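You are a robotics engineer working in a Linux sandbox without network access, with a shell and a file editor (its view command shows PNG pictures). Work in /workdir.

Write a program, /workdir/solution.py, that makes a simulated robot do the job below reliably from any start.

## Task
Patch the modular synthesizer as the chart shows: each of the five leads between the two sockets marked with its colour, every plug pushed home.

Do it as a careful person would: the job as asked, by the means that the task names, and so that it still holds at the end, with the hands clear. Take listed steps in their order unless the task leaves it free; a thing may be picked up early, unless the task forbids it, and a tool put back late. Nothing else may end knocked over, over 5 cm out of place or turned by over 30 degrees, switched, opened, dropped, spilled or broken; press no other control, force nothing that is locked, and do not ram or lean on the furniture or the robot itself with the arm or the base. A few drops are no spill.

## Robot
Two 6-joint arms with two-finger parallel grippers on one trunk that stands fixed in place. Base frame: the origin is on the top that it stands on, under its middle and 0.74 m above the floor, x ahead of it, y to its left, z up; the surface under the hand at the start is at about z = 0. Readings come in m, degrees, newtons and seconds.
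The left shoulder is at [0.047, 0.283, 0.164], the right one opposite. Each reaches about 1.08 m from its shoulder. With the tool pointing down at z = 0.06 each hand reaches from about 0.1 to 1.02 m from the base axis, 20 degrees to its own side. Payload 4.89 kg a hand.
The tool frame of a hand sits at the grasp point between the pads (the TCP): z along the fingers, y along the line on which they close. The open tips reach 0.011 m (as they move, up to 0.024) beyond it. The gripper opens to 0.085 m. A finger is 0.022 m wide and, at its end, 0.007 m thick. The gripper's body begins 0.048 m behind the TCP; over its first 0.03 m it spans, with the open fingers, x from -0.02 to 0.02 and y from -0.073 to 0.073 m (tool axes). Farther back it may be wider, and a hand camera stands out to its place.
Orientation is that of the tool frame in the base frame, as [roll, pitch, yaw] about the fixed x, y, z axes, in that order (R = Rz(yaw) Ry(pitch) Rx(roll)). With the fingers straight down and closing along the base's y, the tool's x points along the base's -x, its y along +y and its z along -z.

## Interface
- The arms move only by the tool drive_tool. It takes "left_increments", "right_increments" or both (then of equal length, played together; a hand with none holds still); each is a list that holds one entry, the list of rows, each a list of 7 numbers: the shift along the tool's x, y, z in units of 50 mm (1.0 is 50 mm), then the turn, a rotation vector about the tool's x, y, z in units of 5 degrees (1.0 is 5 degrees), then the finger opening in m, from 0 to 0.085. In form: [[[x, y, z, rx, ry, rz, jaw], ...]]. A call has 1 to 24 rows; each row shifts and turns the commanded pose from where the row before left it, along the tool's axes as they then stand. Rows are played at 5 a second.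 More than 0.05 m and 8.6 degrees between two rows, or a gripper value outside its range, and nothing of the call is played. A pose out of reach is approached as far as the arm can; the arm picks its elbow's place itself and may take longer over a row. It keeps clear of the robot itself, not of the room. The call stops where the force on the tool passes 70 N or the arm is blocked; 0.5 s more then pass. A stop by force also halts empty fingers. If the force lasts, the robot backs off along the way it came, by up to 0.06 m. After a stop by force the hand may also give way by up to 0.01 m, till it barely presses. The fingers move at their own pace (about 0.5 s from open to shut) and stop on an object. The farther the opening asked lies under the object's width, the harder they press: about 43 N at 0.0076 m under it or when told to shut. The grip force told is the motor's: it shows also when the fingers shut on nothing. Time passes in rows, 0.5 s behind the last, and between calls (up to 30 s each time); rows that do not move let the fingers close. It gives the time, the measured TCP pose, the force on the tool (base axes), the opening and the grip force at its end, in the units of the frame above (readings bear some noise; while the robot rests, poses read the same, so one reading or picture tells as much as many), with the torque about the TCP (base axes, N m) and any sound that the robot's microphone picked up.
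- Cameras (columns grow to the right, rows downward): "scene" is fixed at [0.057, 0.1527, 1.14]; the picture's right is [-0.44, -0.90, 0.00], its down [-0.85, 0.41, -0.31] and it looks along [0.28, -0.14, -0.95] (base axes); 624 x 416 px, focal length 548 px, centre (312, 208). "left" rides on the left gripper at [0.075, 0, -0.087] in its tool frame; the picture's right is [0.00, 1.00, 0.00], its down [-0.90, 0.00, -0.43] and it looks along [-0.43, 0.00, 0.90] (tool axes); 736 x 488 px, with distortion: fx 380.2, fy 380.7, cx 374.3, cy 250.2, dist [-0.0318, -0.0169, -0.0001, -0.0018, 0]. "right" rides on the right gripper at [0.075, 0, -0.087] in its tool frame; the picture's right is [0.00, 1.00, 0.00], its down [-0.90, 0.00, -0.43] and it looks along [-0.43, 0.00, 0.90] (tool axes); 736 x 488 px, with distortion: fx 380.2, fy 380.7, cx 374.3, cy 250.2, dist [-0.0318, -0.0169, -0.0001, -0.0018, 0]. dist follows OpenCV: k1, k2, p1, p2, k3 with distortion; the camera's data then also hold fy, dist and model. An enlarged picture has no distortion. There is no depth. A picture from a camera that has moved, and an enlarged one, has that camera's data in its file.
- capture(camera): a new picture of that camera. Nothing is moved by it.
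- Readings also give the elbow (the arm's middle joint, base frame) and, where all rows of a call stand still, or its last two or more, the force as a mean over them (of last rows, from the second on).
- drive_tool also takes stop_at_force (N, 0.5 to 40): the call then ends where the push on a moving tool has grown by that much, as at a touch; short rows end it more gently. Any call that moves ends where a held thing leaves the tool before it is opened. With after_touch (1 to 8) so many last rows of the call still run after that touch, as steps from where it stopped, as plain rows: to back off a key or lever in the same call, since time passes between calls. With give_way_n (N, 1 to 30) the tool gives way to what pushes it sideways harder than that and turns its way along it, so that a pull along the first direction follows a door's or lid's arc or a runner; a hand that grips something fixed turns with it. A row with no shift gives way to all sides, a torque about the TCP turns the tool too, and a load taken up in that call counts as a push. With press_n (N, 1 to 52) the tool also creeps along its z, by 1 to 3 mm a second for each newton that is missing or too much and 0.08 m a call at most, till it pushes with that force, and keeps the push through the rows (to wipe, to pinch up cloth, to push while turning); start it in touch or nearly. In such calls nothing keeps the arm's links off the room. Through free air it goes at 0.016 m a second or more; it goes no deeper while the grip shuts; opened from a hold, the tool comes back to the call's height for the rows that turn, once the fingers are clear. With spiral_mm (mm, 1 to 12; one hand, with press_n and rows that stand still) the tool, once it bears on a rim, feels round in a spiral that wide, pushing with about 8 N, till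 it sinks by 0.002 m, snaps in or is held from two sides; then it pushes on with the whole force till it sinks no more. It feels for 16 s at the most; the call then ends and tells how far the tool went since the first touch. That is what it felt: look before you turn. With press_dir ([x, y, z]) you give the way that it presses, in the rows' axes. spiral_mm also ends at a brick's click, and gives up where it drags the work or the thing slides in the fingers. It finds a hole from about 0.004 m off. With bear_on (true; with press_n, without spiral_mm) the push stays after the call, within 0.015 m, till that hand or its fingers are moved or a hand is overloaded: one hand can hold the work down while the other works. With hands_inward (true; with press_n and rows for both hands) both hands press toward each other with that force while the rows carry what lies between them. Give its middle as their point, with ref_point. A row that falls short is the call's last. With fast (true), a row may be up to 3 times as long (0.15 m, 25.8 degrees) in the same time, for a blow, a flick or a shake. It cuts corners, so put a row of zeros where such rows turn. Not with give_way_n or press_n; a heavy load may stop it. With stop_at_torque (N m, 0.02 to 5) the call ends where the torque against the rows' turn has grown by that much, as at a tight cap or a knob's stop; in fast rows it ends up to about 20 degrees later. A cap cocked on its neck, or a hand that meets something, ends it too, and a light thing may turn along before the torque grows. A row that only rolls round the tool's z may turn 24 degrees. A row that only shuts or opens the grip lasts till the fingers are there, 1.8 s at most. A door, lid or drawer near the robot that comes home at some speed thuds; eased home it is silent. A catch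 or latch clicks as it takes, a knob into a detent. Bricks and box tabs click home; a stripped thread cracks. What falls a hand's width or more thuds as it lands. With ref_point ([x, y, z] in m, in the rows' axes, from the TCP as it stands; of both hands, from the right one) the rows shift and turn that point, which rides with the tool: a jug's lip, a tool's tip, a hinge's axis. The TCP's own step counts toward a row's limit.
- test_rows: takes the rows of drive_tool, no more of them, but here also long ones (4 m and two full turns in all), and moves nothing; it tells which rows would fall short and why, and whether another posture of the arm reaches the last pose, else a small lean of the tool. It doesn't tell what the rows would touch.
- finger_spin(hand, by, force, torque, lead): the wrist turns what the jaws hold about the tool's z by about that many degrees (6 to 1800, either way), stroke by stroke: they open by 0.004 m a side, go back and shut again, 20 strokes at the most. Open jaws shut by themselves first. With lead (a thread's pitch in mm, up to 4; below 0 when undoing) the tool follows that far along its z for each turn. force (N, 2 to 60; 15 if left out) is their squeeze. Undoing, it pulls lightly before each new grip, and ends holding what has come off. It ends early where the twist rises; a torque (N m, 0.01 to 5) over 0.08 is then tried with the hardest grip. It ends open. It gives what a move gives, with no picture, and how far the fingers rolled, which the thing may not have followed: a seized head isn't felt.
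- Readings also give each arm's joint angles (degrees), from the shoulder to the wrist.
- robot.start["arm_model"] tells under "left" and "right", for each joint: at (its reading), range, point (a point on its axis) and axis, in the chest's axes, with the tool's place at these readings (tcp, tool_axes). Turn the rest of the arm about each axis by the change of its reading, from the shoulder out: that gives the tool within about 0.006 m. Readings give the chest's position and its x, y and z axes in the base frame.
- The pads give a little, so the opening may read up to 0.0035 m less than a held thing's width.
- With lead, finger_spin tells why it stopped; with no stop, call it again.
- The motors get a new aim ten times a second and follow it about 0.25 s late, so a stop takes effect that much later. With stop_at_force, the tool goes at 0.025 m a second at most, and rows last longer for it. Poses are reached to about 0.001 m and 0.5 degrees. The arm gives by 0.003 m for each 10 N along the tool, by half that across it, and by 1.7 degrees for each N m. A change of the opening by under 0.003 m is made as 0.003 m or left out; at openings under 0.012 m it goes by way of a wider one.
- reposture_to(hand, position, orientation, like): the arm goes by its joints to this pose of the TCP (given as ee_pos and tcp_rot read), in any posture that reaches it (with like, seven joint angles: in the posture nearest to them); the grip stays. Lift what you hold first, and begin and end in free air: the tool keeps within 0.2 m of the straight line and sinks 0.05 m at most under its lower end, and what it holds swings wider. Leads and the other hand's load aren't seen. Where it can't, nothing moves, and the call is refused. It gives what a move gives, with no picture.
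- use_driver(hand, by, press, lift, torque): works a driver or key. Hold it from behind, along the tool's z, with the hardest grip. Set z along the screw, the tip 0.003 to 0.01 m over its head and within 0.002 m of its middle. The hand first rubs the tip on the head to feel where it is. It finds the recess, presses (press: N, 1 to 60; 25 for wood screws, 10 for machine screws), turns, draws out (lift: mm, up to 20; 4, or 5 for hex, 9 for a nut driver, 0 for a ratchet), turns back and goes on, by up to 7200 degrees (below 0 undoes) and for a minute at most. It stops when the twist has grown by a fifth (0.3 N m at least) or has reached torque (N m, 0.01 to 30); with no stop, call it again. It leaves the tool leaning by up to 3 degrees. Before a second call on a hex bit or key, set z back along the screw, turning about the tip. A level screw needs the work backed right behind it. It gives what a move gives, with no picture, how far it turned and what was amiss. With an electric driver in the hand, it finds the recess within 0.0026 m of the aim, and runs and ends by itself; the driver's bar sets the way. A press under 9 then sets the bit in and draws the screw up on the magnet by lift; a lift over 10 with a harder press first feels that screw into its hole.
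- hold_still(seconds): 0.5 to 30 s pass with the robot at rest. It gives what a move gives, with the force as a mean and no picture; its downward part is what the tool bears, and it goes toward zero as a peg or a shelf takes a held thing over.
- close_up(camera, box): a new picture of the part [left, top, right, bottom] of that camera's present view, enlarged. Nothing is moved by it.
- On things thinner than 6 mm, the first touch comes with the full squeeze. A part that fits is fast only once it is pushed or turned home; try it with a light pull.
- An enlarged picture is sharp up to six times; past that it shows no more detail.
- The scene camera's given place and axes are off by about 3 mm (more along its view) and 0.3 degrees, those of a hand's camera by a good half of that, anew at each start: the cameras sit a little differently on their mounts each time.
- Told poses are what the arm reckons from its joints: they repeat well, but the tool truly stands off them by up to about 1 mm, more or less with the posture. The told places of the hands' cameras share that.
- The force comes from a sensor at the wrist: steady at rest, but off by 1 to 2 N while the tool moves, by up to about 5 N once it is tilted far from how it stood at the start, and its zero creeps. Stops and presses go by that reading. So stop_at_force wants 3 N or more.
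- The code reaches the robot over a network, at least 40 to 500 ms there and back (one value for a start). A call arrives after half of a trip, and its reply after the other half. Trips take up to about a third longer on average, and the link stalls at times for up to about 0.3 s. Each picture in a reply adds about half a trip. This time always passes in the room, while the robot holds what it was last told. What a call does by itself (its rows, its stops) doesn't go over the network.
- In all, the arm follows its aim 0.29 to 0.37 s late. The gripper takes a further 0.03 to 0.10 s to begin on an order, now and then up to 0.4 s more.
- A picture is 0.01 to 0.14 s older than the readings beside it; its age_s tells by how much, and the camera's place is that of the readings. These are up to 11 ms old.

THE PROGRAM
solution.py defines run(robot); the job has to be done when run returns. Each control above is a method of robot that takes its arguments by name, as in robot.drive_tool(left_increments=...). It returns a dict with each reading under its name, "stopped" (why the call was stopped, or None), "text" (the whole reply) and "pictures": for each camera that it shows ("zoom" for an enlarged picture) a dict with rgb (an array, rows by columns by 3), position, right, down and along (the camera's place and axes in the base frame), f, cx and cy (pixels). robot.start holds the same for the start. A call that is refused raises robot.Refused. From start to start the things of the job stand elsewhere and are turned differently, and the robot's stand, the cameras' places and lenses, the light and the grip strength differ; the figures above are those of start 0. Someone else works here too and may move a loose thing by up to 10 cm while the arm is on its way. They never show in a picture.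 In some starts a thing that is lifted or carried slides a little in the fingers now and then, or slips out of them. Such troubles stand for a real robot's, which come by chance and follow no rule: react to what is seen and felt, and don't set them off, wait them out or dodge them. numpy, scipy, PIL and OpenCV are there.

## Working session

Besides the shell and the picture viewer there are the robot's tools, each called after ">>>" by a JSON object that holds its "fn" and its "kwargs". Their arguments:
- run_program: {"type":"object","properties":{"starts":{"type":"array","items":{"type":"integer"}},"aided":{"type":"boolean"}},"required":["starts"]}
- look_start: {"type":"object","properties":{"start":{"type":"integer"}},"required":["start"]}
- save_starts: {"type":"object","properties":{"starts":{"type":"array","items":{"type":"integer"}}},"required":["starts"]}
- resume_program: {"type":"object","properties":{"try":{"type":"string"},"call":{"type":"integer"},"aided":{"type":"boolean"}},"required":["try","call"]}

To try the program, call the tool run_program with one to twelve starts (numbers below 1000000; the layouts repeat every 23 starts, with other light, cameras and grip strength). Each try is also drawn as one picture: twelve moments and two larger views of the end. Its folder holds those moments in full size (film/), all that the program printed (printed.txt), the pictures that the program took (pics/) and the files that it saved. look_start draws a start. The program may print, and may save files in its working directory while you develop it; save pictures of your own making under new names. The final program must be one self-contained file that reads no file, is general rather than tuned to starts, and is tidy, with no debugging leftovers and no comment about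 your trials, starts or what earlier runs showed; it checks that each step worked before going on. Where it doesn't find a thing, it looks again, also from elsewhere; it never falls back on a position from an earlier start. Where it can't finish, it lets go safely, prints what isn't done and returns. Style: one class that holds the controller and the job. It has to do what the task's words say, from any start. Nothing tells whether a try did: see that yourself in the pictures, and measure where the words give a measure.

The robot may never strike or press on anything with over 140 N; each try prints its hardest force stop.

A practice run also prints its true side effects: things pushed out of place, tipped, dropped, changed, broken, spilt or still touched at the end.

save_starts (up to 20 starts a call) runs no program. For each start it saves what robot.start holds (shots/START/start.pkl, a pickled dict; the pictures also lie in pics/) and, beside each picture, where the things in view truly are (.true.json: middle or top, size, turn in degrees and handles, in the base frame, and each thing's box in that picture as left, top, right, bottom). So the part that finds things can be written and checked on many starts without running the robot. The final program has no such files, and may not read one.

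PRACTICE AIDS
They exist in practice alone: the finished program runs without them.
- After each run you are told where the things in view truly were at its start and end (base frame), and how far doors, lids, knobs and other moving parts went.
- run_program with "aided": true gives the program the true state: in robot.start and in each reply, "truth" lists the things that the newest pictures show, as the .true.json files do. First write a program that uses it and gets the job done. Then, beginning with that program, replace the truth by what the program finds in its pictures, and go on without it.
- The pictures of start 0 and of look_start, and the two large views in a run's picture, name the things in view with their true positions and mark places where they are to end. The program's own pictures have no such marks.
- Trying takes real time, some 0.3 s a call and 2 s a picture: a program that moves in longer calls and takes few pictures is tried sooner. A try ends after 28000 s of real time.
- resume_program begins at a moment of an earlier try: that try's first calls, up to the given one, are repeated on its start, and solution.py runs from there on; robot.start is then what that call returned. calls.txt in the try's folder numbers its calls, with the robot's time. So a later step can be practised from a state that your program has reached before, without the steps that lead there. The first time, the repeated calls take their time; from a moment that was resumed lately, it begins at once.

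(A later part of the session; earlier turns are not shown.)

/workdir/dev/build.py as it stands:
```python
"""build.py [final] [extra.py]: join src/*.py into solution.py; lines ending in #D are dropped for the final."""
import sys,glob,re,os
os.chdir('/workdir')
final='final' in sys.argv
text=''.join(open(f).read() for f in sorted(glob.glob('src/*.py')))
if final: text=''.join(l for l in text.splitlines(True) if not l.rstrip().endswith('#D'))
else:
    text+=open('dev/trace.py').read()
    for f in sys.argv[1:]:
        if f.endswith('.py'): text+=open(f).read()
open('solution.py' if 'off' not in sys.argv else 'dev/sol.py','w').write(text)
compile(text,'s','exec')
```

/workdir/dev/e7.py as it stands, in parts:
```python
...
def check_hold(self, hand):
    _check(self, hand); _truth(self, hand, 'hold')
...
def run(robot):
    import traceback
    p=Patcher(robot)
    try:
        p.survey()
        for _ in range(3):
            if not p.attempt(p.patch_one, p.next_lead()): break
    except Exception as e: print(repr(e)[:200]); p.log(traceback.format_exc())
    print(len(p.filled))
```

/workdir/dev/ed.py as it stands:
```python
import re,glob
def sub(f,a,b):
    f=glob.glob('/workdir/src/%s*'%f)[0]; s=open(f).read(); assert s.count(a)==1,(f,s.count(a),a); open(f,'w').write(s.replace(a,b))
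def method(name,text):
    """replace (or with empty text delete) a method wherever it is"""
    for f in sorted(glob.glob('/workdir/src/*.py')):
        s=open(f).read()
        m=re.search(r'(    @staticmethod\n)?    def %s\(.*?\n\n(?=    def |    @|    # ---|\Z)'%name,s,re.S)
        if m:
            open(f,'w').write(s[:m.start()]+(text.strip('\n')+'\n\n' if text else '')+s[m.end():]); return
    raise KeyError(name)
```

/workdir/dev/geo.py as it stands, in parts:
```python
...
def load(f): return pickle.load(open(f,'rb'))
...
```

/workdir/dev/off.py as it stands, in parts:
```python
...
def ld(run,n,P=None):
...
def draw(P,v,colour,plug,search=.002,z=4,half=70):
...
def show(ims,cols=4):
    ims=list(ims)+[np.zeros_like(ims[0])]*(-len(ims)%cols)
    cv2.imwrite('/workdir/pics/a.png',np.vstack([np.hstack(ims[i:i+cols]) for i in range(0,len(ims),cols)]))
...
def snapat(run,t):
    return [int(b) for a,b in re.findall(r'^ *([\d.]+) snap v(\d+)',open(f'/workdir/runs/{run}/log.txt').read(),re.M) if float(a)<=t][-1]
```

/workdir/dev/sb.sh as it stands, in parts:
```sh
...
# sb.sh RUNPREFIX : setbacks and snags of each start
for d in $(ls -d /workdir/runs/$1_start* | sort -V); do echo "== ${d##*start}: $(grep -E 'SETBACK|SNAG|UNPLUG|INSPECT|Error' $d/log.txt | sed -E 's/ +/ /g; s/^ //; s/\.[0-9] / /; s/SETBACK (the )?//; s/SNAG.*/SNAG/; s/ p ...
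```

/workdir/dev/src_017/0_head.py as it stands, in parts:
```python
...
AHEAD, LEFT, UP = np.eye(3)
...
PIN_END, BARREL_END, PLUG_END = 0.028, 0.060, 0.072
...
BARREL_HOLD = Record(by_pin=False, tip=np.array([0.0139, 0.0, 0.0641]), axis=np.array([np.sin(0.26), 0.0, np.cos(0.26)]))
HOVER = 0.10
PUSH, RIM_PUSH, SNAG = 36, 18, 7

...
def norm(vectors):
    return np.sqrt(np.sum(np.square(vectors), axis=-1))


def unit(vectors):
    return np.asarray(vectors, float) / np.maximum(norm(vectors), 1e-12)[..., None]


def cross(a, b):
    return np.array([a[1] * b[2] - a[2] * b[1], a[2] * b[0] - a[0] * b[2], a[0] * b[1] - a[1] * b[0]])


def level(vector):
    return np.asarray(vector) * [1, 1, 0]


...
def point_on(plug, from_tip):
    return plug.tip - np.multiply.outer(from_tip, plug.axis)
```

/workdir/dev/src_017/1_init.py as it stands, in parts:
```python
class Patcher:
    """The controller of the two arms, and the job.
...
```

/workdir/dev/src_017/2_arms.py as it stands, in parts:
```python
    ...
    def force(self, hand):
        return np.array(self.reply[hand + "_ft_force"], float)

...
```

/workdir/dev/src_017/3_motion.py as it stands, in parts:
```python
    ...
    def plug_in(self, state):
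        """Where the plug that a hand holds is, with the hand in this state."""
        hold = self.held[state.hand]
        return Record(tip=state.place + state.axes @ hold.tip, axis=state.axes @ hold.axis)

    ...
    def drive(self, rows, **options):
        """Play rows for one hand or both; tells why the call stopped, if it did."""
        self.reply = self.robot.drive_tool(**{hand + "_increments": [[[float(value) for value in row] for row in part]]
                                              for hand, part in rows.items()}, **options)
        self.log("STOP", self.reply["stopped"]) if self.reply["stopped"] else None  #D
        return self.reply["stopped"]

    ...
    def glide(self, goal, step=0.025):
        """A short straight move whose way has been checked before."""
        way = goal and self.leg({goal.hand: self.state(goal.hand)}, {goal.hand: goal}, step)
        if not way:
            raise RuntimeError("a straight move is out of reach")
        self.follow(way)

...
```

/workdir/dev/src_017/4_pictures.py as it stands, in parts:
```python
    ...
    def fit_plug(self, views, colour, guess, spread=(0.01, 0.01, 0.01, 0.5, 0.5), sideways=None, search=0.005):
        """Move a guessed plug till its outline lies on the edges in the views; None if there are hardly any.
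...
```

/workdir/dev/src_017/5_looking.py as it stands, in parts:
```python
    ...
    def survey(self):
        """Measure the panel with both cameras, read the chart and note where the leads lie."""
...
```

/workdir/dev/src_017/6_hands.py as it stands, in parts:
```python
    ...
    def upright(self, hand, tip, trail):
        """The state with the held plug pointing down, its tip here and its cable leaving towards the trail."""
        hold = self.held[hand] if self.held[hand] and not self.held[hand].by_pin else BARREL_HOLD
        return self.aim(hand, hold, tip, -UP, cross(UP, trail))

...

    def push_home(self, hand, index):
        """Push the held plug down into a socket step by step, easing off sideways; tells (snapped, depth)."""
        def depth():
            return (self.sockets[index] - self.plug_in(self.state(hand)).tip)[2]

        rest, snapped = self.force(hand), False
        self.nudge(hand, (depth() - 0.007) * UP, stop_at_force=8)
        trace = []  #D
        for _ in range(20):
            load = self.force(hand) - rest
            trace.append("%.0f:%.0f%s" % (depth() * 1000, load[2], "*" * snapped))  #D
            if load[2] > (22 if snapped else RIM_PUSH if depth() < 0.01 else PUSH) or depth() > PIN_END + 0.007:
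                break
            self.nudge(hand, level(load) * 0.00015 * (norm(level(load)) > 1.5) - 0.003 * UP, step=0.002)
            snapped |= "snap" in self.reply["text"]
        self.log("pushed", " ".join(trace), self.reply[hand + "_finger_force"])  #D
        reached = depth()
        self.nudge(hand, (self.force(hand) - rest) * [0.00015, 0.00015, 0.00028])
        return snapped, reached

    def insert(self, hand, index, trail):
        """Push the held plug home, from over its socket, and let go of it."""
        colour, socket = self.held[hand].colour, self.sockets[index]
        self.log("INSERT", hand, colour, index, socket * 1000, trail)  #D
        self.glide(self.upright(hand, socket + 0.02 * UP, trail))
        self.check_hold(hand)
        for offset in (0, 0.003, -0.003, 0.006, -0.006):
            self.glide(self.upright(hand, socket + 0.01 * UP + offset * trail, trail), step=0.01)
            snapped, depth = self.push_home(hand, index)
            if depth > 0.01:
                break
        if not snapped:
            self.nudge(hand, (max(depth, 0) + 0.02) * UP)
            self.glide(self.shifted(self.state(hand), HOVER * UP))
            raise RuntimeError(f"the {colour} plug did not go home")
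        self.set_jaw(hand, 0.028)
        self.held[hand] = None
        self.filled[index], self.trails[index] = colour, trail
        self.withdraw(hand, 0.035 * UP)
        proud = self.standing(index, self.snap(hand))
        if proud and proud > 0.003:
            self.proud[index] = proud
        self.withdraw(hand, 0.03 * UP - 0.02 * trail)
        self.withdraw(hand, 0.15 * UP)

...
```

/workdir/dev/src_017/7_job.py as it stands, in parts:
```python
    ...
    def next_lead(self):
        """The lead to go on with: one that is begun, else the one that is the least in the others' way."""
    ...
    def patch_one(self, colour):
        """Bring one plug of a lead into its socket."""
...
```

>>> {"fn": "run_program", "kwargs": {"starts": [2,5,7,8,9,10], "aided": true}}

```text
start 2: the program ran to its end; ended at 427 s after 195 calls; force stops 0; side effects: none; picture: runs/018_start2/film.png
truly, at the start (base frame, m): yellow patch lead middle [0.405, 0.419, 0.003]; yellow patch plug middle [0.371, 0.294, 0.007], turned 15.0 degrees; yellow patch plug middle [0.419, 0.29, 0.007], turned 168.0 degrees; blue patch lead middle [0.233, -0.415, 0.003]; blue patch plug middle [0.211, -0.287, 0.007], turned -141.0 degrees; green patch lead middle [0.553, 0.382, 0.003]; green patch plug middle [0.526, 0.255, 0.007], turned 127.0 degrees; green patch plug middle [0.574, 0.254, 0.007], turned 145.0 degrees; purple patch lead middle [0.523, -0.445, 0.003]; purple patch plug middle [0.432, -0.352, 0.007], turned 11.0 degrees; purple patch plug middle [0.472, -0.325, 0.007], turned 16.0 degrees; patch chart middle [0.628, -0.029, 0.133], turned -87.0 degrees
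truly, at the end (base frame, m): red patch lead middle [0.27, 0.351, 0.003]; yellow patch lead middle [0.405, 0.419, 0.003]; yellow patch plug middle [0.371, 0.294, 0.007], turned 15.0 degrees; yellow patch plug middle [0.419, 0.29, 0.007], turned 168.0 degrees; blue patch lead middle [0.233, -0.415, 0.003]; blue patch plug middle [0.166, -0.304, 0.007], turned 11.0 degrees; blue patch plug middle [0.211, -0.287, 0.007], turned -141.0 degrees; green patch lead middle [0.474, -0.201, 0.077]; green patch plug middle [0.387, -0.163, 0.066], turned 138.0 degrees; green patch plug middle [0.55, -0.347, 0.008], turned 44.0 degrees; purple patch lead middle [0.375, -0.176, 0.098]; purple patch plug middle [0.337, -0.163, 0.066], turned 83.0 degrees; purple patch plug middle [0.337, -0.089, 0.066], turned 10.0 degrees; patch chart middle [0.628, -0.029, 0.133], turned -87.0 degrees
3

start 5: the program ran to its end; ended at 421 s after 199 calls; force stops 0; side effects: none; picture: runs/018_start5/film.png
truly, at the start (base frame, m): red patch lead middle [0.224, 0.353, 0.003]; red patch plug middle [0.133, 0.26, 0.007], turned -1.0 degrees; red patch plug middle [0.173, 0.234, 0.007], turned 134.0 degrees; yellow patch lead middle [0.396, 0.376, 0.003]; yellow patch plug middle [0.306, 0.281, 0.007], turned -14.0 degrees; yellow patch plug middle [0.348, 0.257, 0.007], turned 136.0 degrees; blue patch lead middle [0.21, -0.298, 0.003]; blue patch plug middle [0.117, -0.207, 0.007], turned 25.0 degrees; blue patch plug middle [0.157, -0.18, 0.007], turned -127.0 degrees; green patch lead middle [0.488, 0.386, 0.003]; green patch plug middle [0.45, 0.264, 0.007], turned 39.0 degrees; green patch plug middle [0.497, 0.255, 0.007], turned 141.0 degrees; purple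 patch lead middle [0.396, -0.424, 0.003]; purple patch plug middle [0.336, -0.309, 0.007], turned -6.0 degrees; purple patch plug middle [0.382, -0.295, 0.007], turned 0.0 degrees; patch chart middle [0.543, -0.015, 0.133], turned -93.0 degrees
truly, at the end (base frame, m): red patch lead middle [0.224, 0.353, 0.003]; red patch plug middle [0.133, 0.26, 0.007], turned -1.0 degrees; red patch plug middle [0.173, 0.234, 0.007], turned 134.0 degrees; yellow patch lead middle [0.396, 0.376, 0.003]; yellow patch plug middle [0.306, 0.281, 0.007], turned -7.0 degrees; yellow patch plug middle [0.348, 0.257, 0.007], turned 121.0 degrees; blue patch lead middle [0.21, -0.298, 0.003]; blue patch plug middle [0.117, -0.207, 0.007], turned 25.0 degrees; blue patch plug middle [0.157, -0.18, 0.007], turned -127.0 degrees; green patch lead middle [0.416, -0.214, 0.08]; green patch plug middle [0.337, -0.163, 0.066], turned 125.0 degrees; green patch plug middle [0.475, -0.359, 0.008], turned 38.0 degrees; purple patch lead middle [0.285, -0.187, 0.094]; purple patch plug middle [0.287, -0.089, 0.066], turned 132.0 degrees; purple patch plug middle [0.287, -0.163, 0.066], turned 130.0 degrees; patch chart middle [0.543, -0.015, 0.133], turned -93.0 degrees
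3

start 7: the program ran to its end; ended at 453 s after 198 calls; force stops 0; side effects: none; picture: runs/018_start7/film.png
truly, at the start (base frame, m): red patch lead middle [0.189, 0.272, 0.003]; red patch plug middle [0.154, 0.147, 0.007], turned 28.0 degrees; red patch plug middle [0.202, 0.142, 0.007], turned 163.0 degrees; yellow patch lead middle [0.353, 0.39, 0.003]; blue patch lead middle [0.223, -0.383, 0.003]; blue patch plug middle [0.132, -0.291, 0.007], turned 24.0 degrees; blue patch plug middle [0.172, -0.264, 0.007], turned -128.0 degrees; green patch lead middle [0.518, 0.35, 0.003]; green patch plug middle [0.456, 0.237, 0.007], turned 110.0 degrees; green patch plug middle [0.501, 0.222, 0.007], turned 128.0 degrees; purple patch lead middle [0.48, -0.38, 0.003]; purple patch plug middle [0.519, -0.256, 0.007], turned -51.0 degrees; purple patch plug middle [0.561, -0.279, 0.007], turned -46.0 degrees; patch chart middle [0.64, 0.059, 0.133], turned -90.0 degrees
truly, at the end (base frame, m): red patch lead middle [0.189, 0.272, 0.003]; red patch plug middle [0.154, 0.147, 0.007], turned 28.0 degrees; red patch plug middle [0.202, 0.142, 0.007], turned 163.0 degrees; yellow patch lead middle [0.353, 0.39, 0.003]; yellow patch plug middle [0.33, 0.262, 0.007], turned 20.0 degrees; yellow patch plug middle [0.378, 0.262, 0.007], turned 173.0 degrees; blue patch lead middle [0.223, -0.383, 0.003]; blue patch plug middle [0.132, -0.291, 0.007], turned 24.0 degrees; blue patch plug middle [0.172, -0.264, 0.007], turned -128.0 degrees; green patch lead middle [0.438, -0.239, 0.053]; green patch plug middle [0.383, -0.378, 0.007], turned 160.0 degrees; green patch plug middle [0.387, -0.163, 0.066], turned 77.0 degrees; purple patch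 lead middle [0.374, -0.178, 0.104]; purple patch plug middle [0.337, -0.163, 0.066], turned 91.0 degrees; purple patch plug middle [0.337, -0.089, 0.066], turned 1.0 degrees; patch chart middle [0.64, 0.059, 0.133], turned -90.0 degrees
3

start 8: the program ran to its end; ended at 459 s after 208 calls; force stops 0; side effects: none; picture: runs/018_start8/film.png
truly, at the start (base frame, m): red patch lead middle [0.235, 0.349, 0.003]; red patch plug middle [0.233, 0.219, 0.007], turned 43.0 degrees; red patch plug middle [0.281, 0.227, 0.007], turned 178.0 degrees; yellow patch lead middle [0.341, 0.415, 0.003]; yellow patch plug middle [0.333, 0.286, 0.007], turned 26.0 degrees; yellow patch plug middle [0.381, 0.292, 0.007], turned -180.0 degrees; blue patch lead middle [0.305, -0.466, 0.005]; blue patch plug middle [0.272, -0.341, 0.007], turned -176.0 degrees; blue patch plug middle [0.332, -0.335, 0.007], turned -180.0 degrees; green patch lead middle [0.56, 0.379, 0.003]; green patch plug middle [0.486, 0.272, 0.007], turned 105.0 degrees; green patch plug middle [0.53, 0.253, 0.007], turned 122.0 degrees; purple patch lead middle [0.36, -0.406, 0.003]; purple patch plug middle [0.393, -0.286, 0.007], turned 157.0 degrees; purple patch plug middle [0.444, -0.299, 0.007], turned -54.0 degrees; patch chart middle [0.613, -0.028, 0.133], turned -91.0 degrees
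truly, at the end (base frame, m): red patch lead middle [0.235, 0.349, 0.003]; red patch plug middle [0.233, 0.219, 0.007], turned 43.0 degrees; red patch plug middle [0.281, 0.227, 0.007], turned 178.0 degrees; yellow patch lead middle [0.341, 0.415, 0.003]; yellow patch plug middle [0.333, 0.286, 0.007], turned 26.0 degrees; yellow patch plug middle [0.381, 0.292, 0.007], turned -180.0 degrees; blue patch lead middle [0.301, -0.466, 0.003]; blue patch plug middle [0.274, -0.34, 0.007], turned -11.0 degrees; blue patch plug middle [0.329, -0.336, 0.007], turned -42.0 degrees; green patch lead middle [0.467, -0.219, 0.082]; green patch plug middle [0.387, -0.163, 0.066], turned 129.0 degrees; green patch plug middle [0.525, -0.364, 0.008], turned 35.0 degrees; purple patch lead middle [0.38, -0.176, 0.099]; purple patch plug middle [0.337, -0.163, 0.066], turned 102.0 degrees; purple patch plug middle [0.337, -0.089, 0.066], turned -15.0 degrees; patch chart middle [0.613, -0.028, 0.133], turned -91.0 degrees
3

start 9: the program ran to its end; ended at 466 s after 199 calls; force stops 0; side effects: none; picture: runs/018_start9/film.png
truly, at the start (base frame, m): red patch lead middle [0.331, 0.402, 0.004]; red patch plug middle [0.245, 0.304, 0.007], turned 150.0 degrees; red patch plug middle [0.287, 0.279, 0.007], turned 148.0 degrees; yellow patch lead middle [0.346, 0.41, 0.006]; yellow patch plug middle [0.352, 0.281, 0.007], turned -90.0 degrees; yellow patch plug middle [0.401, 0.291, 0.007], turned 35.0 degrees; blue patch lead middle [0.201, -0.361, 0.003]; blue patch plug middle [0.163, -0.236, 0.007], turned -3.0 degrees; blue patch plug middle [0.21, -0.231, 0.007], turned -156.0 degrees; green patch lead middle [0.516, 0.387, 0.003]; green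 patch plug middle [0.482, 0.262, 0.007], turned 124.0 degrees; green patch plug middle [0.53, 0.258, 0.007], turned 141.0 degrees; purple patch lead middle [0.306, -0.437, 0.003]; purple patch plug middle [0.329, -0.31, 0.007], turned -44.0 degrees; purple patch plug middle [0.374, -0.327, 0.007], turned -39.0 degrees; patch chart middle [0.634, -0.059, 0.133], turned -90.0 degrees
truly, at the end (base frame, m): red patch lead middle [0.331, 0.402, 0.004]; yellow patch lead middle [0.346, 0.41, 0.006]; yellow patch plug middle [0.352, 0.281, 0.007], turned -90.0 degrees; yellow patch plug middle [0.401, 0.291, 0.007], turned 35.0 degrees; blue patch lead middle [0.201, -0.361, 0.003]; blue patch plug middle [0.163, -0.236, 0.007], turned -3.0 degrees; blue patch plug middle [0.21, -0.231, 0.007], turned -156.0 degrees; green patch lead middle [0.439, -0.242, 0.057]; green patch plug middle [0.386, -0.38, 0.007], turned 160.0 degrees; green patch plug middle [0.387, -0.163, 0.066], turned 82.0 degrees; purple patch lead middle [0.375, -0.123, 0.109]; purple patch plug middle [0.337, -0.089, 0.066], turned 165.0 degrees; purple patch plug middle [0.337, -0.163, 0.066], turned 109.0 degrees; patch chart middle [0.634, -0.059, 0.133], turned -90.0 degrees
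3

start 10: the program ran to its end; ended at 442 s after 199 calls; force stops 0; side effects: none; picture: runs/018_start10/film.png
truly, at the start (base frame, m): yellow patch lead middle [0.345, 0.409, 0.003]; yellow patch plug middle [0.269, 0.304, 0.007], turned -7.0 degrees; yellow patch plug middle [0.312, 0.284, 0.007], turned 147.0 degrees; blue patch lead middle [0.224, -0.457, 0.003]; blue patch plug middle [0.23, -0.327, 0.007], turned -23.0 degrees; blue patch plug middle [0.277, -0.338, 0.007], turned -176.0 degrees; green patch lead middle [0.551, 0.349, 0.003]; green patch plug middle [0.503, 0.228, 0.007], turned 117.0 degrees; green patch plug middle [0.55, 0.219, 0.007], turned 135.0 degrees; purple patch lead middle [0.437, -0.415, 0.003]; purple patch plug middle [0.34, -0.327, 0.007], turned 15.0 degrees; purple patch plug middle [0.379, -0.298, 0.007], turned 20.0 degrees; patch chart middle [0.574, -0.056, 0.133], turned -91.0 degrees
truly, at the end (base frame, m): red patch lead middle [0.167, 0.297, 0.003]; red patch plug middle [0.087, 0.194, 0.007], turned 6.0 degrees; red patch plug middle [0.13, 0.172, 0.007], turned 141.0 degrees; yellow patch lead middle [0.345, 0.409, 0.003]; yellow patch plug middle [0.269, 0.304, 0.007], turned -7.0 degrees; yellow patch plug middle [0.312, 0.284, 0.007], turned 147.0 degrees; blue patch lead middle [0.224, -0.457, 0.003]; blue patch plug middle [0.23, -0.327, 0.007], turned -23.0 degrees; blue patch plug middle [0.277, -0.338, 0.007], turned -176.0 degrees; green patch lead middle [0.423, -0.203, 0.077]; green patch plug middle [0.337, -0.163, 0.066], turned 127.0 degrees; green patch plug middle [0.5, -0.345, 0.008], turned 49.0 degrees; purple patch lead middle [0.287, -0.187, 0.097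]; purple patch plug middle [0.287, -0.089, 0.066], turned -163.0 degrees; purple patch plug middle [0.287, -0.163, 0.066], turned 126.0 degrees; patch chart middle [0.574, -0.056, 0.133], turned -91.0 degrees
3
```

```bash
cd /workdir; for s in 2 5 7 8 9 10; do echo == $s; grep -E "TRUTH|pushed|INSERT" runs/018_start$s/log.txt | sed -E 's/ +/ /g; s/array//g' | cut -c1-150; done
```

```text
== 2
 139.4 INSERT right purple 1 [ 337.16 -163.39 61.01] [-0. -1. 0.]
 141.4 TRUTH hold (([ 1.42, -0.04, 1.01]), 1, 83.0) model tilt 0.262 x 90.100 M [-0.03 -0. -0.01]
 156.2 pushed 7:-0 9:3 11:9 14:6 16:9 17:16 19:21 22:17 25:16 28:17* 29:24* 42.000
 250.0 INSERT left purple 3 [337.17 -89.45 61.01] [-0. -1. 0.]
 253.9 TRUTH hold (([0.78, 0.08, 0.78]), 1, 10.0) model tilt 0.345 x 90.000 M [-0.04 0.11 -0.06]
 269.9 pushed 7:1 9:2 11:6 14:5 17:6 18:10 19:15 21:15 25:16 27:15 30:15* 30:24* 43.000
 393.3 INSERT right green 2 [ 387.1 -163.48 61.01] [ 0.64 -0.77 0. ]
 397.2 TRUTH hold (([0.51, 0.45, 1.42]), 3, 135.0) model tilt 0.305 x 129.800 M [-0.08 -0.01 -0.01]
 412.1 pushed 8:1 9:5 10:9 15:6 16:9 17:15 18:20 22:17 25:17 28:17* 28:22* 42.900
== 5
 138.1 INSERT right purple 1 [ 287.31 -162.08 60.48] [ 0.64 -0.77 0. ]
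 139.9 TRUTH hold (([ 0.71, -0.36, -0.62]), 1, 131.0) model tilt 0.296 x 130.100 M [ 0.03 -0.16 -0.01]
 157.6 pushed 2:-1 5:-0 8:-1 10:1 12:4 15:4 18:5 19:9 22:11 25:10 28:10 31:11* 31:20* 31:28* 31.700
 242.2 INSERT left purple 3 [287.11 -88.54 60.48] [-0. -1. 0.]
 246.1 TRUTH hold (([ 0.18, -0.45, -0.12]), 1, 133.0) model tilt 0.823 x 90.100 M [-0.11 0.09 -0.02]
 262.3 pushed 8:1 10:1 12:3 15:4 17:4 19:8 20:13 21:18 25:14 28:13 31:14* 31:22* 31:29* 31.700
 385.0 INSERT right green 2 [ 337.04 -161.97 60.48] [ 0.64 -0.77 0. ]
 388.8 TRUTH hold (([ 0.82, 0.09, -0.56]), 0, 129.0) model tilt 0.537 x 129.900 M [-0. -0.08 -0.01]
 406.4 pushed 2:-0 2:4 8:1 10:1 12:5 15:7 18:6 18:12 21:14 24:12 27:13 30:13* 31:20* 31:28* 32.400
== 7
 146.1 INSERT right purple 0 [ 336.41 -162.28 60.38] [-0. -1. 0.]
 148.1 TRUTH hold (([ 0.82, 0.12, -0.02]), 0, 90.0) model tilt 0.259 x 89.900 M [ 0.08 0.06 -0.01]
 165.2 pushed 7:2 10:2 11:7 14:8 17:7 18:13 19:17 20:22 25:18 28:18 30:19* 30:30* 35.800
 261.4 INSERT left purple 3 [336.62 -88.65 60.38] [-0. -1. 0.]
 265.4 TRUTH hold (([ 1.15, -0.72, -1.26]), 1, 1.0) model tilt 0.387 x 90.000 M [ 0.02 0.05 -0.01]
 283.7 pushed 6:1 10:0 12:3 13:6 17:5 19:8 20:13 22:14 24:16 29:13 31:13* 31:21* 31:28* 36.100
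 416.6 INSERT right green 1 [ 386.22 -162.43 60.38] [-0.17 -0.98 0. ]
 420.5 TRUTH hold (([ 0.8 , 0.26, -0.17]), 1, 77.0) model tilt 0.166 x 79.800 M [ 0.04 0.08 -0.02]
 437.6 pushed 7:1 10:1 11:5 14:5 17:6 19:9 22:12 24:9 28:9 30:11* 30:20* 30:27* 36.200
== 8
 143.7 INSERT right purple 0 [ 336.92 -161.73 60.96] [ 0.17 -0.98 0. ]
 145.7 TRUTH hold (([0.46, 0.18, 0.43]), 0, 102.0) model tilt 0.416 x 99.800 M [-0.01 -0.03 0. ]
 153.2 pushed 1:1 1:9 1:17 1:25 42.600
 170.7 pushed 7:0 10:0 11:4 14:4 17:4 19:9 20:14 21:18 26:13 29:13 31:14* 31:23* 43.200
 265.7 INSERT left purple 3 [336.77 -88.14 60.96] [-0. -1. 0.]
 269.7 TRUTH hold (([ 1.15, 0.14, -1.04]), 2, -16.0) model tilt 0.045 x 89.800 M [-0.01 -0.03 -0.01]
 277.4 pushed 2:1 2:7 2:14 2:20 43.000
 297.2 pushed 7:1 10:2 11:4 13:8 16:8 19:10 20:14 21:18 24:18 26:18 29:17 32:20* 32:26* 43.100
 422.9 INSERT right green 1 [ 386.63 -161.64 60.96] [ 0.64 -0.77 0. ]
 426.8 TRUTH hold (([-0.42, 0.14, 0.76]), 0, 129.0) model tilt 0.196 x 129.800 M [-0.02 -0.02 -0. ]
 443.6 pushed 7:1 10:2 11:5 14:5 17:5 18:10 19:17 20:20 25:16 28:15 30:18* 30:25* 42.600
== 9
 150.8 INSERT right purple 2 [ 337.93 -162.44 60.08] [ 0.34 -0.94 0. ]
 152.8 TRUTH hold (([ 1.3 , -0.86, -0.32]), 1, 109.0) model tilt 0.317 x 109.700 M [-0.17 0.15 -0.03]
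 173.3 pushed 1:0 2:6 7:-0 9:2 11:5 14:5 17:5 18:10 20:15 23:11 26:10 29:11* 30:18* 30:26* 41.800
 271.6 INSERT left purple 3 [337.7 -88.55 60.08] [-0. -1. 0.]
 275.7 TRUTH hold (([-0. , -0.48, -0.91]), 0, 165.0) model tilt 0.353 x 89.900 M [ 0.08 -0.08 0.01]
 294.9 pushed 6:0 9:-0 11:2 14:3 17:3 18:7 20:10 23:10 26:10 28:10 30:14* 30:18* 30:26* 41.700
 425.8 INSERT right green 0 [ 387.87 -162.36 60.08] [-0.17 -0.98 0. ]
 429.8 TRUTH hold (([0.3 , 0.05, 0.29]), 1, 82.0) model tilt 0.341 x 80.200 M [ 0.02 0.23 -0.03]
 450.3 pushed 1:-1 4:-0 6:-0 9:1 10:5 13:6 15:8 16:14 19:17 22:16 25:16 27:16 29:18* 29:27* 41.700
== 10
 143.5 INSERT right purple 0 [ 286.57 -162.29 60.25] [ 0.64 -0.77 0. ]
 145.5 TRUTH hold (([ 1.48, -0.3 , -0.38]), 0, 130.0) model tilt 0.104 x 129.700 M [0.15 0.09 0.01]
 165.5 pushed 1:-0 4:1 7:-0 9:0 11:6 12:11 12:20 18:10 19:13 21:16 26:11 29:11 31:14* 31:22* 31:30* 29.800
 257.7 INSERT left purple 3 [286.61 -88.52 60.25] [-0. -1. 0.]
 261.6 TRUTH hold (([0.22, 0.2 , 1.06]), 0, -163.0) model tilt 0.293 x 89.800 M [0. 0.12 0. ]
 278.4 pushed 8:0 9:2 12:4 15:4 17:5 18:10 19:14 22:13 26:14 29:14* 29:20* 29:26* 29.800
 403.2 INSERT right green 1 [ 336.4 -162.35 60.25] [ 0.64 -0.77 0. ]
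 407.2 TRUTH hold (([0.81, 0.05, 0.33]), 0, 129.0) model tilt 0.717 x 129.600 M [ 0.08 0.25 -0.02]
 426.2 pushed 1:-1 4:0 7:1 9:3 11:8 13:8 16:8 17:13 18:17 20:22 25:16 27:18 30:20* 30:30* 29.500
```

```bash
cd /workdir; cat > /tmp/t8.py <<'E'
from off import *
ims=[]
for run in ['018_start8','018_start10','018_start2']:
    for f in sorted(glob.glob(f'/workdir/runs/{run}/z*.pkl')):
        z,state,hold,mount,t,told=pickle.load(open(f,'rb'))
        if not ims: print({k:(v.shape if k=='rgb' else v) for k,v in z.items()})
        im=z['rgb'][...,::-1].copy()
        ims.append(cv2.resize(im,(480,400),interpolation=cv2.INTER_AREA))
show(ims[:6],3)
E
dev/py /tmp/t8.py
cat > /tmp/t9.py <<'E'
import pickle,numpy as np,re
R=pickle.load(open('/tmp/holds.pkl','rb'))
rows=[]
for r in R:
    if r['after'] is None or not r['run'].startswith('017'): continue
    l=[l for l in open(f"/workdir/runs/{r['run']}/log.txt") if 'INSERT' in l and abs(float(l.split()[0])-r['t'])<.01][0]
    tr=np.array(re.findall(r'\[([^\]]*)\]',l)[1].split(),float)
    rows.append((r['hand'],r['first'],tr[0],tr[1],*r['after'],r['run']))
for hand in('left','right'):
    S=[r for r in rows if r[0]==hand]
    A=[];b=[]
    for h,f,x,y,a,s,_ in S:
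        A+=[[1,0,f,x,y],[0,1,0,-y,x]]; b+=[a,s]
    A=np.array(A,float);b=np.array(b); w=np.linalg.lstsq(A,b,rcond=None)[0]
    print(hand,len(S),'along,side,first,dx,dy',w.round(2),'res',(b-A@w).reshape(-1,2).std(0).round(2))
E
python3 /tmp/t9.py
```

```text
{'position': array([ 0.32, -0.07,  0.21]), 'right': array([ 0.99,  0.17, -0.  ]), 'down': array([ 0.13, -0.75,  0.65]), 'along': array([ 0.11, -0.64, -0.76]), 'f': 1849.0, 'cx': 364.1, 'cy': 171.0, 'age_s': 0.028, 'rgb': (486, 736, 3)}
left 59 along,side,first,dx,dy [ 0.59  0.26  0.84 -1.39  0.54] res [1.1  0.64]
right 65 along,side,first,dx,dy [ 1.1  -0.1   0.29 -1.13 -1.07] res [0.97 0.53]
```

View /workdir/pics/a.png

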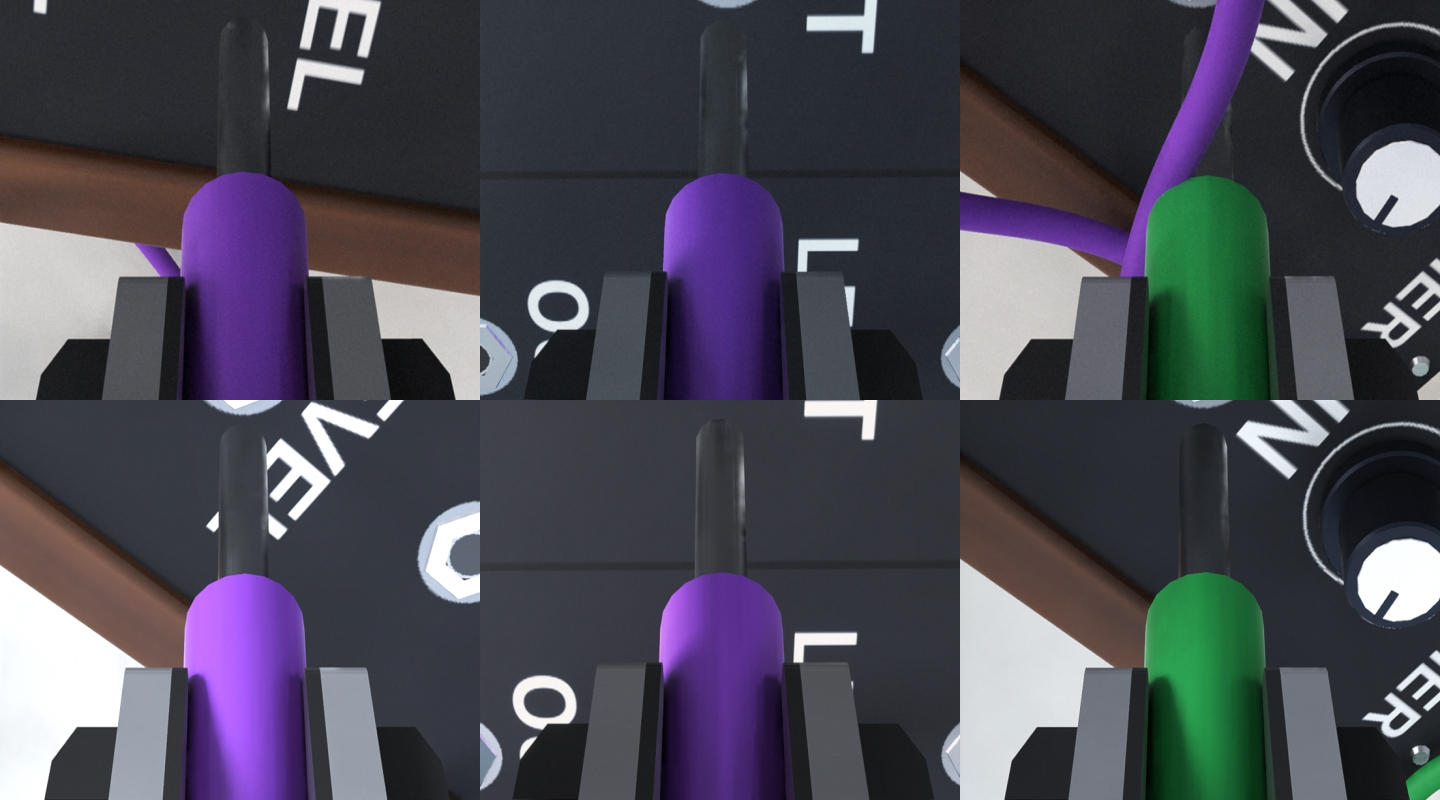

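```bash
cd /workdir; cat > /tmp/t10.py <<'E'
import re,numpy as np,sys
np.set_printoptions(precision=2,suppress=True,linewidth=200)
def vec(s): return np.array(re.sub(r'np.float64|[(),]',' ',s).split(),float)
for run,t0,t1 in (('018_start8',143,172),('018_start8',265,298),('018_start7',146,166)):
    base=None
    for l in open(f'/workdir/runs/{run}/log.txt'):
        try: t=float(l.split()[0])
        except: continue
        if not t0<t<t1: continue
        v=[vec(x) for x in re.findall(r'\[([^\]]*)\]',l)] if ('INSERT' in l or ' n ' in l) else None
        if 'INSERT' in l: sock,tr=v; B=np.array([tr,np.cross([0,0,1],tr),[0,0,1]]); print(run,l.strip()[:40])
        elif ' n ' in l:
            p,F,M=v
            if base is None: base=(F,M)
            print('%.0f'%t,'pos',(B@(p-sock)).round(1),'F',B@(F-base[0]),'M',B@(M-base[1]))
        elif 'pushed' in l: print('--')
E
python3 /tmp/t10.py
```

```text
018_start8 143.7 INSERT right purple 0 [ 336.92 -16
150 pos [-1.2  0.2 -0.8] F [0. 0. 0.] M [0. 0. 0.]
151 pos [-1.2  0.2 -0.8] F [ 0.81 -1.76  7.9 ] M [-0.05 -0.05  0.01]
152 pos [-1.2  0.3 -0.8] F [ 0.04 -1.52 15.3 ] M [-0.1  -0.02 -0.03]
153 pos [-1.2  0.6 -0.8] F [ 1.01 -2.9  23.9 ] M [-0.16 -0.07 -0.01]
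--
154 pos [ 0.2 -0.4 -2.2] F [0.58 1.01 1.4 ] M [ 0.02 -0.   -0.02]
158 pos [ 2.  -0.4 -6.9] F [-0.98  0.78 -1.  ] M [ 0.07  0.08 -0.01]
159 pos [ 1.8 -0.2 -9.9] F [-1.17  0.81 -1.2 ] M [ 0.02 -0.01 -0.02]
160 pos [  1.8  -0.1 -11.4] F [-0.29  0.05  2.1 ] M [-0.05 -0.01 -0.03]
161 pos [  2.   -0.1 -13.9] F [-0.4   0.57  2.9 ] M [ 0.01  0.04 -0.01]
162 pos [  1.8  -0.1 -17.1] F [-0.23  0.44  2.8 ] M [ 0.03  0.04 -0.02]
164 pos [  1.7  -0.1 -18.8] F [ 0.11 -0.52  7.3 ] M [-0.03 -0.02 -0.02]
165 pos [  1.8  -0.1 -19.8] F [ 0.97 -1.38 12.2 ] M [-0.11  0.03 -0.04]
166 pos [  1.9  -0.3 -20.9] F [ 0.2  -1.75 16.7 ] M [-0.1  -0.   -0.01]
167 pos [  2.   -0.4 -26. ] F [-0.38 -0.44 11.9 ] M [-0.06  0.06 -0.02]
168 pos [  1.8  -0.  -28.7] F [-0.58 -1.01 11.7 ] M [-0.05  0.02 -0.01]
170 pos [  2.   -0.4 -30.7] F [-0.26 -1.47 12.9 ] M [0.01 0.03 0.  ]
171 pos [  2.   -0.2 -30.7] F [ 0.79 -3.57 21.6 ] M [-0.05  0.01 -0.02]
--
172 pos [  2.   -0.2 -30.7] F [-1.5   5.31  3.  ] M [ 0.22  0.08 -0.01]
018_start8 265.7 INSERT left purple 3 [336.77 -88.1
274 pos [ 0.1 -0.4 -1.8] F [0. 0. 0.] M [0. 0. 0.]
275 pos [ 0.1 -0.4 -1.8] F [-0.9 -1.3  6. ] M [-0.05  0.11  0.01]
276 pos [ 0.2 -0.4 -1.9] F [-1.9 -2.4 13.3] M [-0.13  0.18  0.  ]
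277 pos [ 0.3 -0.4 -1.8] F [-1.  -1.7 19.1] M [-0.06  0.11 -0.03]
--
279 pos [ 0.3 -0.4 -1.8] F [1.4 0.9 5.2] M [ 0.08 -0.03 -0.04]
283 pos [ 3.1  0.4 -6.6] F [ 2.3  1.1 -0.7] M [0.23 0.04 0.03]
284 pos [  3.2   0.2 -10.1] F [ 0.9  0.2 -0.5] M [0.13 0.03 0.02]
285 pos [  3.3   0.2 -11.5] F [-0.3 -0.4  2.3] M [0.08 0.05 0.03]
286 pos [  3.2   0.3 -13.2] F [-1.  -0.6  6.5] M [0.02 0.02 0.  ]
288 pos [  2.7   0.5 -16.5] F [-1.6 -0.8  6. ] M [0.02 0.03 0.01]
289 pos [  2.7   0.4 -18.8] F [-0.1  0.   8. ] M [ 0.12 -0.06  0.01]
290 pos [  2.5   0.5 -19.8] F [-2.4 -1.7 11.8] M [-0.05  0.01  0.01]
291 pos [  2.5   0.5 -21. ] F [-0.5 -1.  15.5] M [0.   0.06 0.  ]
292 pos [  2.5   0.3 -23.8] F [-1.5 -1.  15.6] M [-0.05  0.01  0.  ]
294 pos [  2.8   0.6 -25.9] F [-1.4 -1.4 15.8] M [-0.09  0.06  0.01]
295 pos [  2.3   0.5 -29.5] F [-1.8 -1.  15. ] M [-0.07 -0.03  0.  ]
296 pos [  2.5   0.5 -31.8] F [ 0.4  0.1 18.4] M [ 0.06 -0.02  0.03]
297 pos [  2.5   0.5 -31.8] F [-2.6 -2.9 24.4] M [ 0.01 -0.04  0.  ]
--
018_start7 146.1 INSERT right purple 0 [ 336.41 -16
152 pos [ 1.4  0.3 -7.1] F [0. 0. 0.] M [0. 0. 0.]
153 pos [ 1.4  0.5 -9.9] F [-1.7 -2.1  0.9] M [ 0.12 -0.08  0.03]
154 pos [  1.4   0.4 -11.3] F [-1.5 -2.9  5.1] M [ 0.   -0.1   0.02]
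156 pos [  1.6   0.4 -13.6] F [ 0.6 -1.5  6.3] M [-0.04 -0.06  0.  ]
157 pos [  1.3   0.4 -16.7] F [-0.3 -2.8  5.2] M [-0.17 -0.1  -0.01]
158 pos [  1.5   0.5 -17.9] F [ 1.4 -4.5 11.1] M [-0.17 -0.04  0.02]
159 pos [  1.5   0.7 -18.9] F [-0.6 -4.2 15.9] M [-0.27 -0.02  0.  ]
160 pos [  1.4   0.7 -19.7] F [ 0.4 -3.2 20.3] M [-0.25 -0.1  -0.02]
162 pos [  1.5   0.6 -25. ] F [-0.6 -5.5 16.8] M [-0.14 -0.05  0.  ]
163 pos [  1.5   0.7 -28.1] F [-1.  -1.6 16.1] M [-0.13 -0.09 -0.02]
164 pos [  1.5   0.9 -30.2] F [-3.7 -4.8 17.1] M [-0.06 -0.03  0.03]
165 pos [  1.6   1.1 -30.2] F [ 1.7 -5.1 28.4] M [-0.18 -0.14 -0.02]
--
```

```bash
cd /workdir; cat > /tmp/t11.py <<'E'
from off import *
sol.Patcher.log=lambda *a:None
ims=[]
for run,t in (('017_start0',546),('017_start0',1449),('017_start1',1292),('017_start7',1654),('017_start1',2412),('017_start1',2571),('017_start2',420),('017_start8',414)):
    P,v=ld(run,snapat(run,t)); st=P.state(v.hand); hold=P.held[v.hand]; pl=P.plug_in(st)
    s=P.fit_plug([v],hold.colour,pl,(0.004,0.0005,0.002,0.01,0.15),st.axes[:,1])
    print(run,t,s and (round(s.match,2),s.support,((s.tip-pl.tip)@st.axes*1000).round(1),(s.axis@st.axes-hold.axis).round(3)))
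    ims.append(draw(P,v,hold.colour,pl,z=2,half=95))
show(ims,4)
E
dev/py /tmp/t11.py
```

```text
017_start0 546 (np.float64(0.6), 11, array([ 3.5,  0. , -2.2]), array([ 0.1 ,  0.02, -0.03]))
017_start0 1449 (np.float64(0.86), 18, array([ 4.8,  0.5, -1.8]), array([ 0.11, -0.  , -0.04]))
017_start1 1292 (np.float64(0.8), 11, array([ 2.8,  0.2, -1.7]), array([ 0.06,  0.01, -0.02]))
017_start7 1654 (np.float64(0.81), 12, array([ 5.4, -0.1, -2. ]), array([ 0.13, -0.01, -0.04]))
017_start1 2412 (np.float64(0.76), 12, array([ 0.2, -0.7,  4.1]), array([-0.03, -0.01,  0.01]))
017_start1 2571 (np.float64(0.61), 10, array([-3.8,  0.1,  2.1]), array([-0.1 ,  0.  ,  0.02]))
017_start2 420 (np.float64(0.77), 9, array([1.4, 0.1, 0.3]), array([ 0.04,  0.  , -0.01]))
017_start8 414 (np.float64(0.88), 13, array([0.1, 0.2, 0.3]), array([ 0.01,  0.  , -0.  ]))
```

View /workdir/pics/a.png

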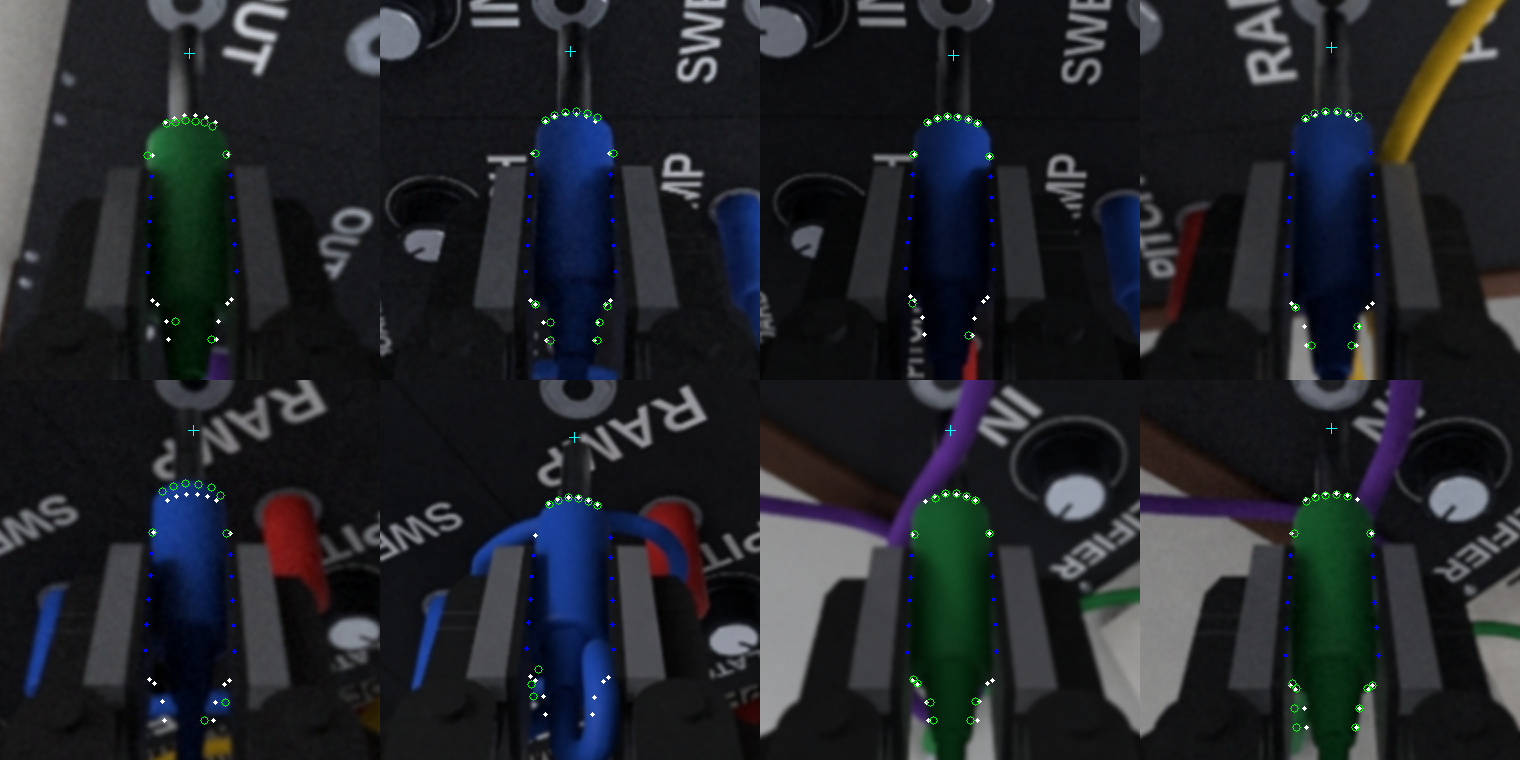

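```bash
cd /workdir; cat > /tmp/ed1.py <<'E'
from ed import *
method('push_home','''
    def depth_in(self, hand, index):
        return (self.sockets[index] - self.plug_in(self.state(hand)).tip)[2]

    def enter(self, hand, index, trail):
        """Bring the tip of the held plug into a socket, feeling for the hole if need be; tells whether it is in."""
        hold, socket = self.held[hand], self.sockets[index]
        self.glide(self.upright(hand, socket + 0.009 * UP, trail), step=0.01)
        for depth in (-0.004, 0.006):
            self.nudge(hand, socket - depth * UP - self.plug_in(self.state(hand)).tip, stop_at_force=5)
        touch = self.depth_in(hand, index)
        self.log("entered", (self.plug_in(self.state(hand)).tip - socket) * 1000)  #D
        if touch > 0.0045:
            return True
        self.drive({hand: [[0] * 6 + [self.jaw[hand]]] * 2}, press_n=9, spiral_mm=8, press_dir=hold.axis.tolist())
        state = self.state(hand)
        miss = level(socket - self.plug_in(state).tip)
        self.log("spiral", self.depth_in(hand, index) * 1000, miss @ trail * 1000, miss @ cross(UP, trail) * 1000, self.force(hand), self.reply["text"][:300])  #D
        if self.depth_in(hand, index) < max(touch + 0.002, 0.003):
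            return False
        hold.tip = hold.tip + miss @ state.axes
        lean = np.sign(miss @ trail) * max(abs(miss @ trail) - 0.001, 0) / PIVOT_TO_TIP
        hold.axis = unit(hold.axis + lean * trail @ state.axes)
        self.glide(self.upright(hand, socket - 0.004 * UP, trail))
        return True

    def push_home(self, hand, index):
        """Push the held plug down its socket step by step, giving way to what strains it; tells if it snapped in."""
        rest, rest_moment, snapped = self.force(hand), self.moment(hand), False
        trace = []  #D
        for _ in range(24):
            state, load = self.state(hand), self.force(hand) - rest
            lever = self.sockets[index] - self.depth_in(hand, index) / 2 * UP - state.place
            strain = level(self.moment(hand) - rest_moment - cross(lever, load))
            trace.append("%.0f:%.0f/%.0f/%.0f%s" % (self.depth_in(hand, index) * 1000, load[2], norm(level(load)), norm(strain) * 100, "*" * snapped))  #D
            if (snapped and load[2] > 20) or self.depth_in(hand, index) > PIN_END + 0.007:
                break
            turn = 0.1 * strain * max(0, 1 - 0.1 / (norm(strain) + 1e-9))
            shift = level(load) * 0.00015 * (norm(level(load)) > 1.5) - cross(turn, lever)
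            shift -= (0.003 if load[2] < PUSH else -0.006) * UP
            self.nudge(hand, shift, step=0.002, turn=turn)
            snapped |= "snap" in self.reply["text"]
        self.log("pushed", " ".join(trace), self.reply[hand + "_finger_force"])  #D
        self.nudge(hand, (self.force(hand) - rest) * [0.00015, 0.00015, 0.00028])
        return snapped
''')
method('nudge','''
    def nudge(self, hand, shift, step=0.004, turn=np.zeros(3), **options):
        """Shift and turn the commanded pose, whatever the arm has given way by; tells whether the call stopped."""
        count, axes = int(np.clip(np.ceil(norm(shift) / step), 1, 24)), self.state(hand).axes
        row = [*shift @ axes / 0.05 / count, *np.degrees(turn) @ axes / 5 / count, self.jaw[hand]]
        return self.drive({hand: [row] * count}, **options)
''')
sub('2','''    @staticmethod
    def finger_root''','''    def moment(self, hand):
        return np.array(self.reply[hand + "_moment"], float)

    @staticmethod
    def finger_root''')
sub('6','''        self.glide(self.upright(hand, socket + 0.02 * UP, trail))
        self.check_hold(hand)
        for offset in (0, 0.003, -0.003, 0.006, -0.006):
            self.glide(self.upright(hand, socket + 0.01 * UP + offset * trail, trail), step=0.01)
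            snapped, depth = self.push_home(hand, index)
            if depth > 0.01:
                break
        if not snapped:
            self.nudge(hand, (max(depth, 0) + 0.02) * UP)
''','''        for _ in range(3):
            self.glide(self.upright(hand, socket + 0.02 * UP, trail))
            self.check_hold(hand)
            if self.enter(hand, index, trail) and self.push_home(hand, index):
                break
            self.nudge(hand, (self.depth_in(hand, index) + 0.02) * UP)
        else:
''')
sub('0','HOVER = 0.10\nPUSH, RIM_PUSH, SNAG = 36, 18, 7','PIVOT_TO_TIP = 0.045\nHOVER = 0.10\nPUSH, SNAG = 38, 7')
E
dev/py /tmp/ed1.py
cat > dev/e8.py <<'E'

SCENES = False
def truth(p, hand):
    r = p.robot.capture(camera=hand); st = p.state(hand); plug = p.plug_in(st)
    t = min([t for t in r.get('truth', []) if t['name'] == p.held[hand].colour + ' patch plug'], key=lambda t: norm(np.array(t['centre']) - point_on(plug, .036)), default=None)
    return t and (t['centre'], t.get('tilt'), t.get('yaw'))
def insert(p, hand, index, trail):
    socket = p.sockets[index]; hold = p.held[hand]
    p.log('INSERT', hand, trail)
    for tilt, side, along in ((0,0,0), (.12,0,0), (-.12,0,0), (0,.003,0), (0,0,.004), (.18,.002,0), (.07,0,-.003), (-.07,0,.003), (0,-.002,-.003)):
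        p.glide(p.upright(hand, socket + 0.02 * UP, trail))
        p.check_hold(hand)
        keep = hold.tip.copy(), hold.axis.copy()
        x = unit(cross(LEFT, hold.axis))
        hold.tip = hold.tip - x * (tilt * .045 + along) + LEFT * side; hold.axis = unit(hold.axis - tilt * x)
        p.glide(p.upright(hand, socket + 0.02 * UP, trail))
        p.log('TRIAL', tilt, side, along, truth(p, hand))
        ok = p.enter(hand, index, trail)
        p.log('  in', ok, truth(p, hand))
        ok = ok and p.push_home(hand, index)
        p.log('  RESULT', ok, truth(p, hand))
        p.nudge(hand, (p.depth_in(hand, index) + 0.02) * UP)
        hold.tip, hold.axis = keep
    raise RuntimeError('done')
Patcher.insert = insert
def run(robot):
    import traceback
    p=Patcher(robot)
    try:
        p.survey(); p.patch_one(p.next_lead())
    except Exception as e: print(repr(e)[:200]); p.log(traceback.format_exc())
E
python3 dev/build.py dev/e8.py
```

```text
(no output)
```

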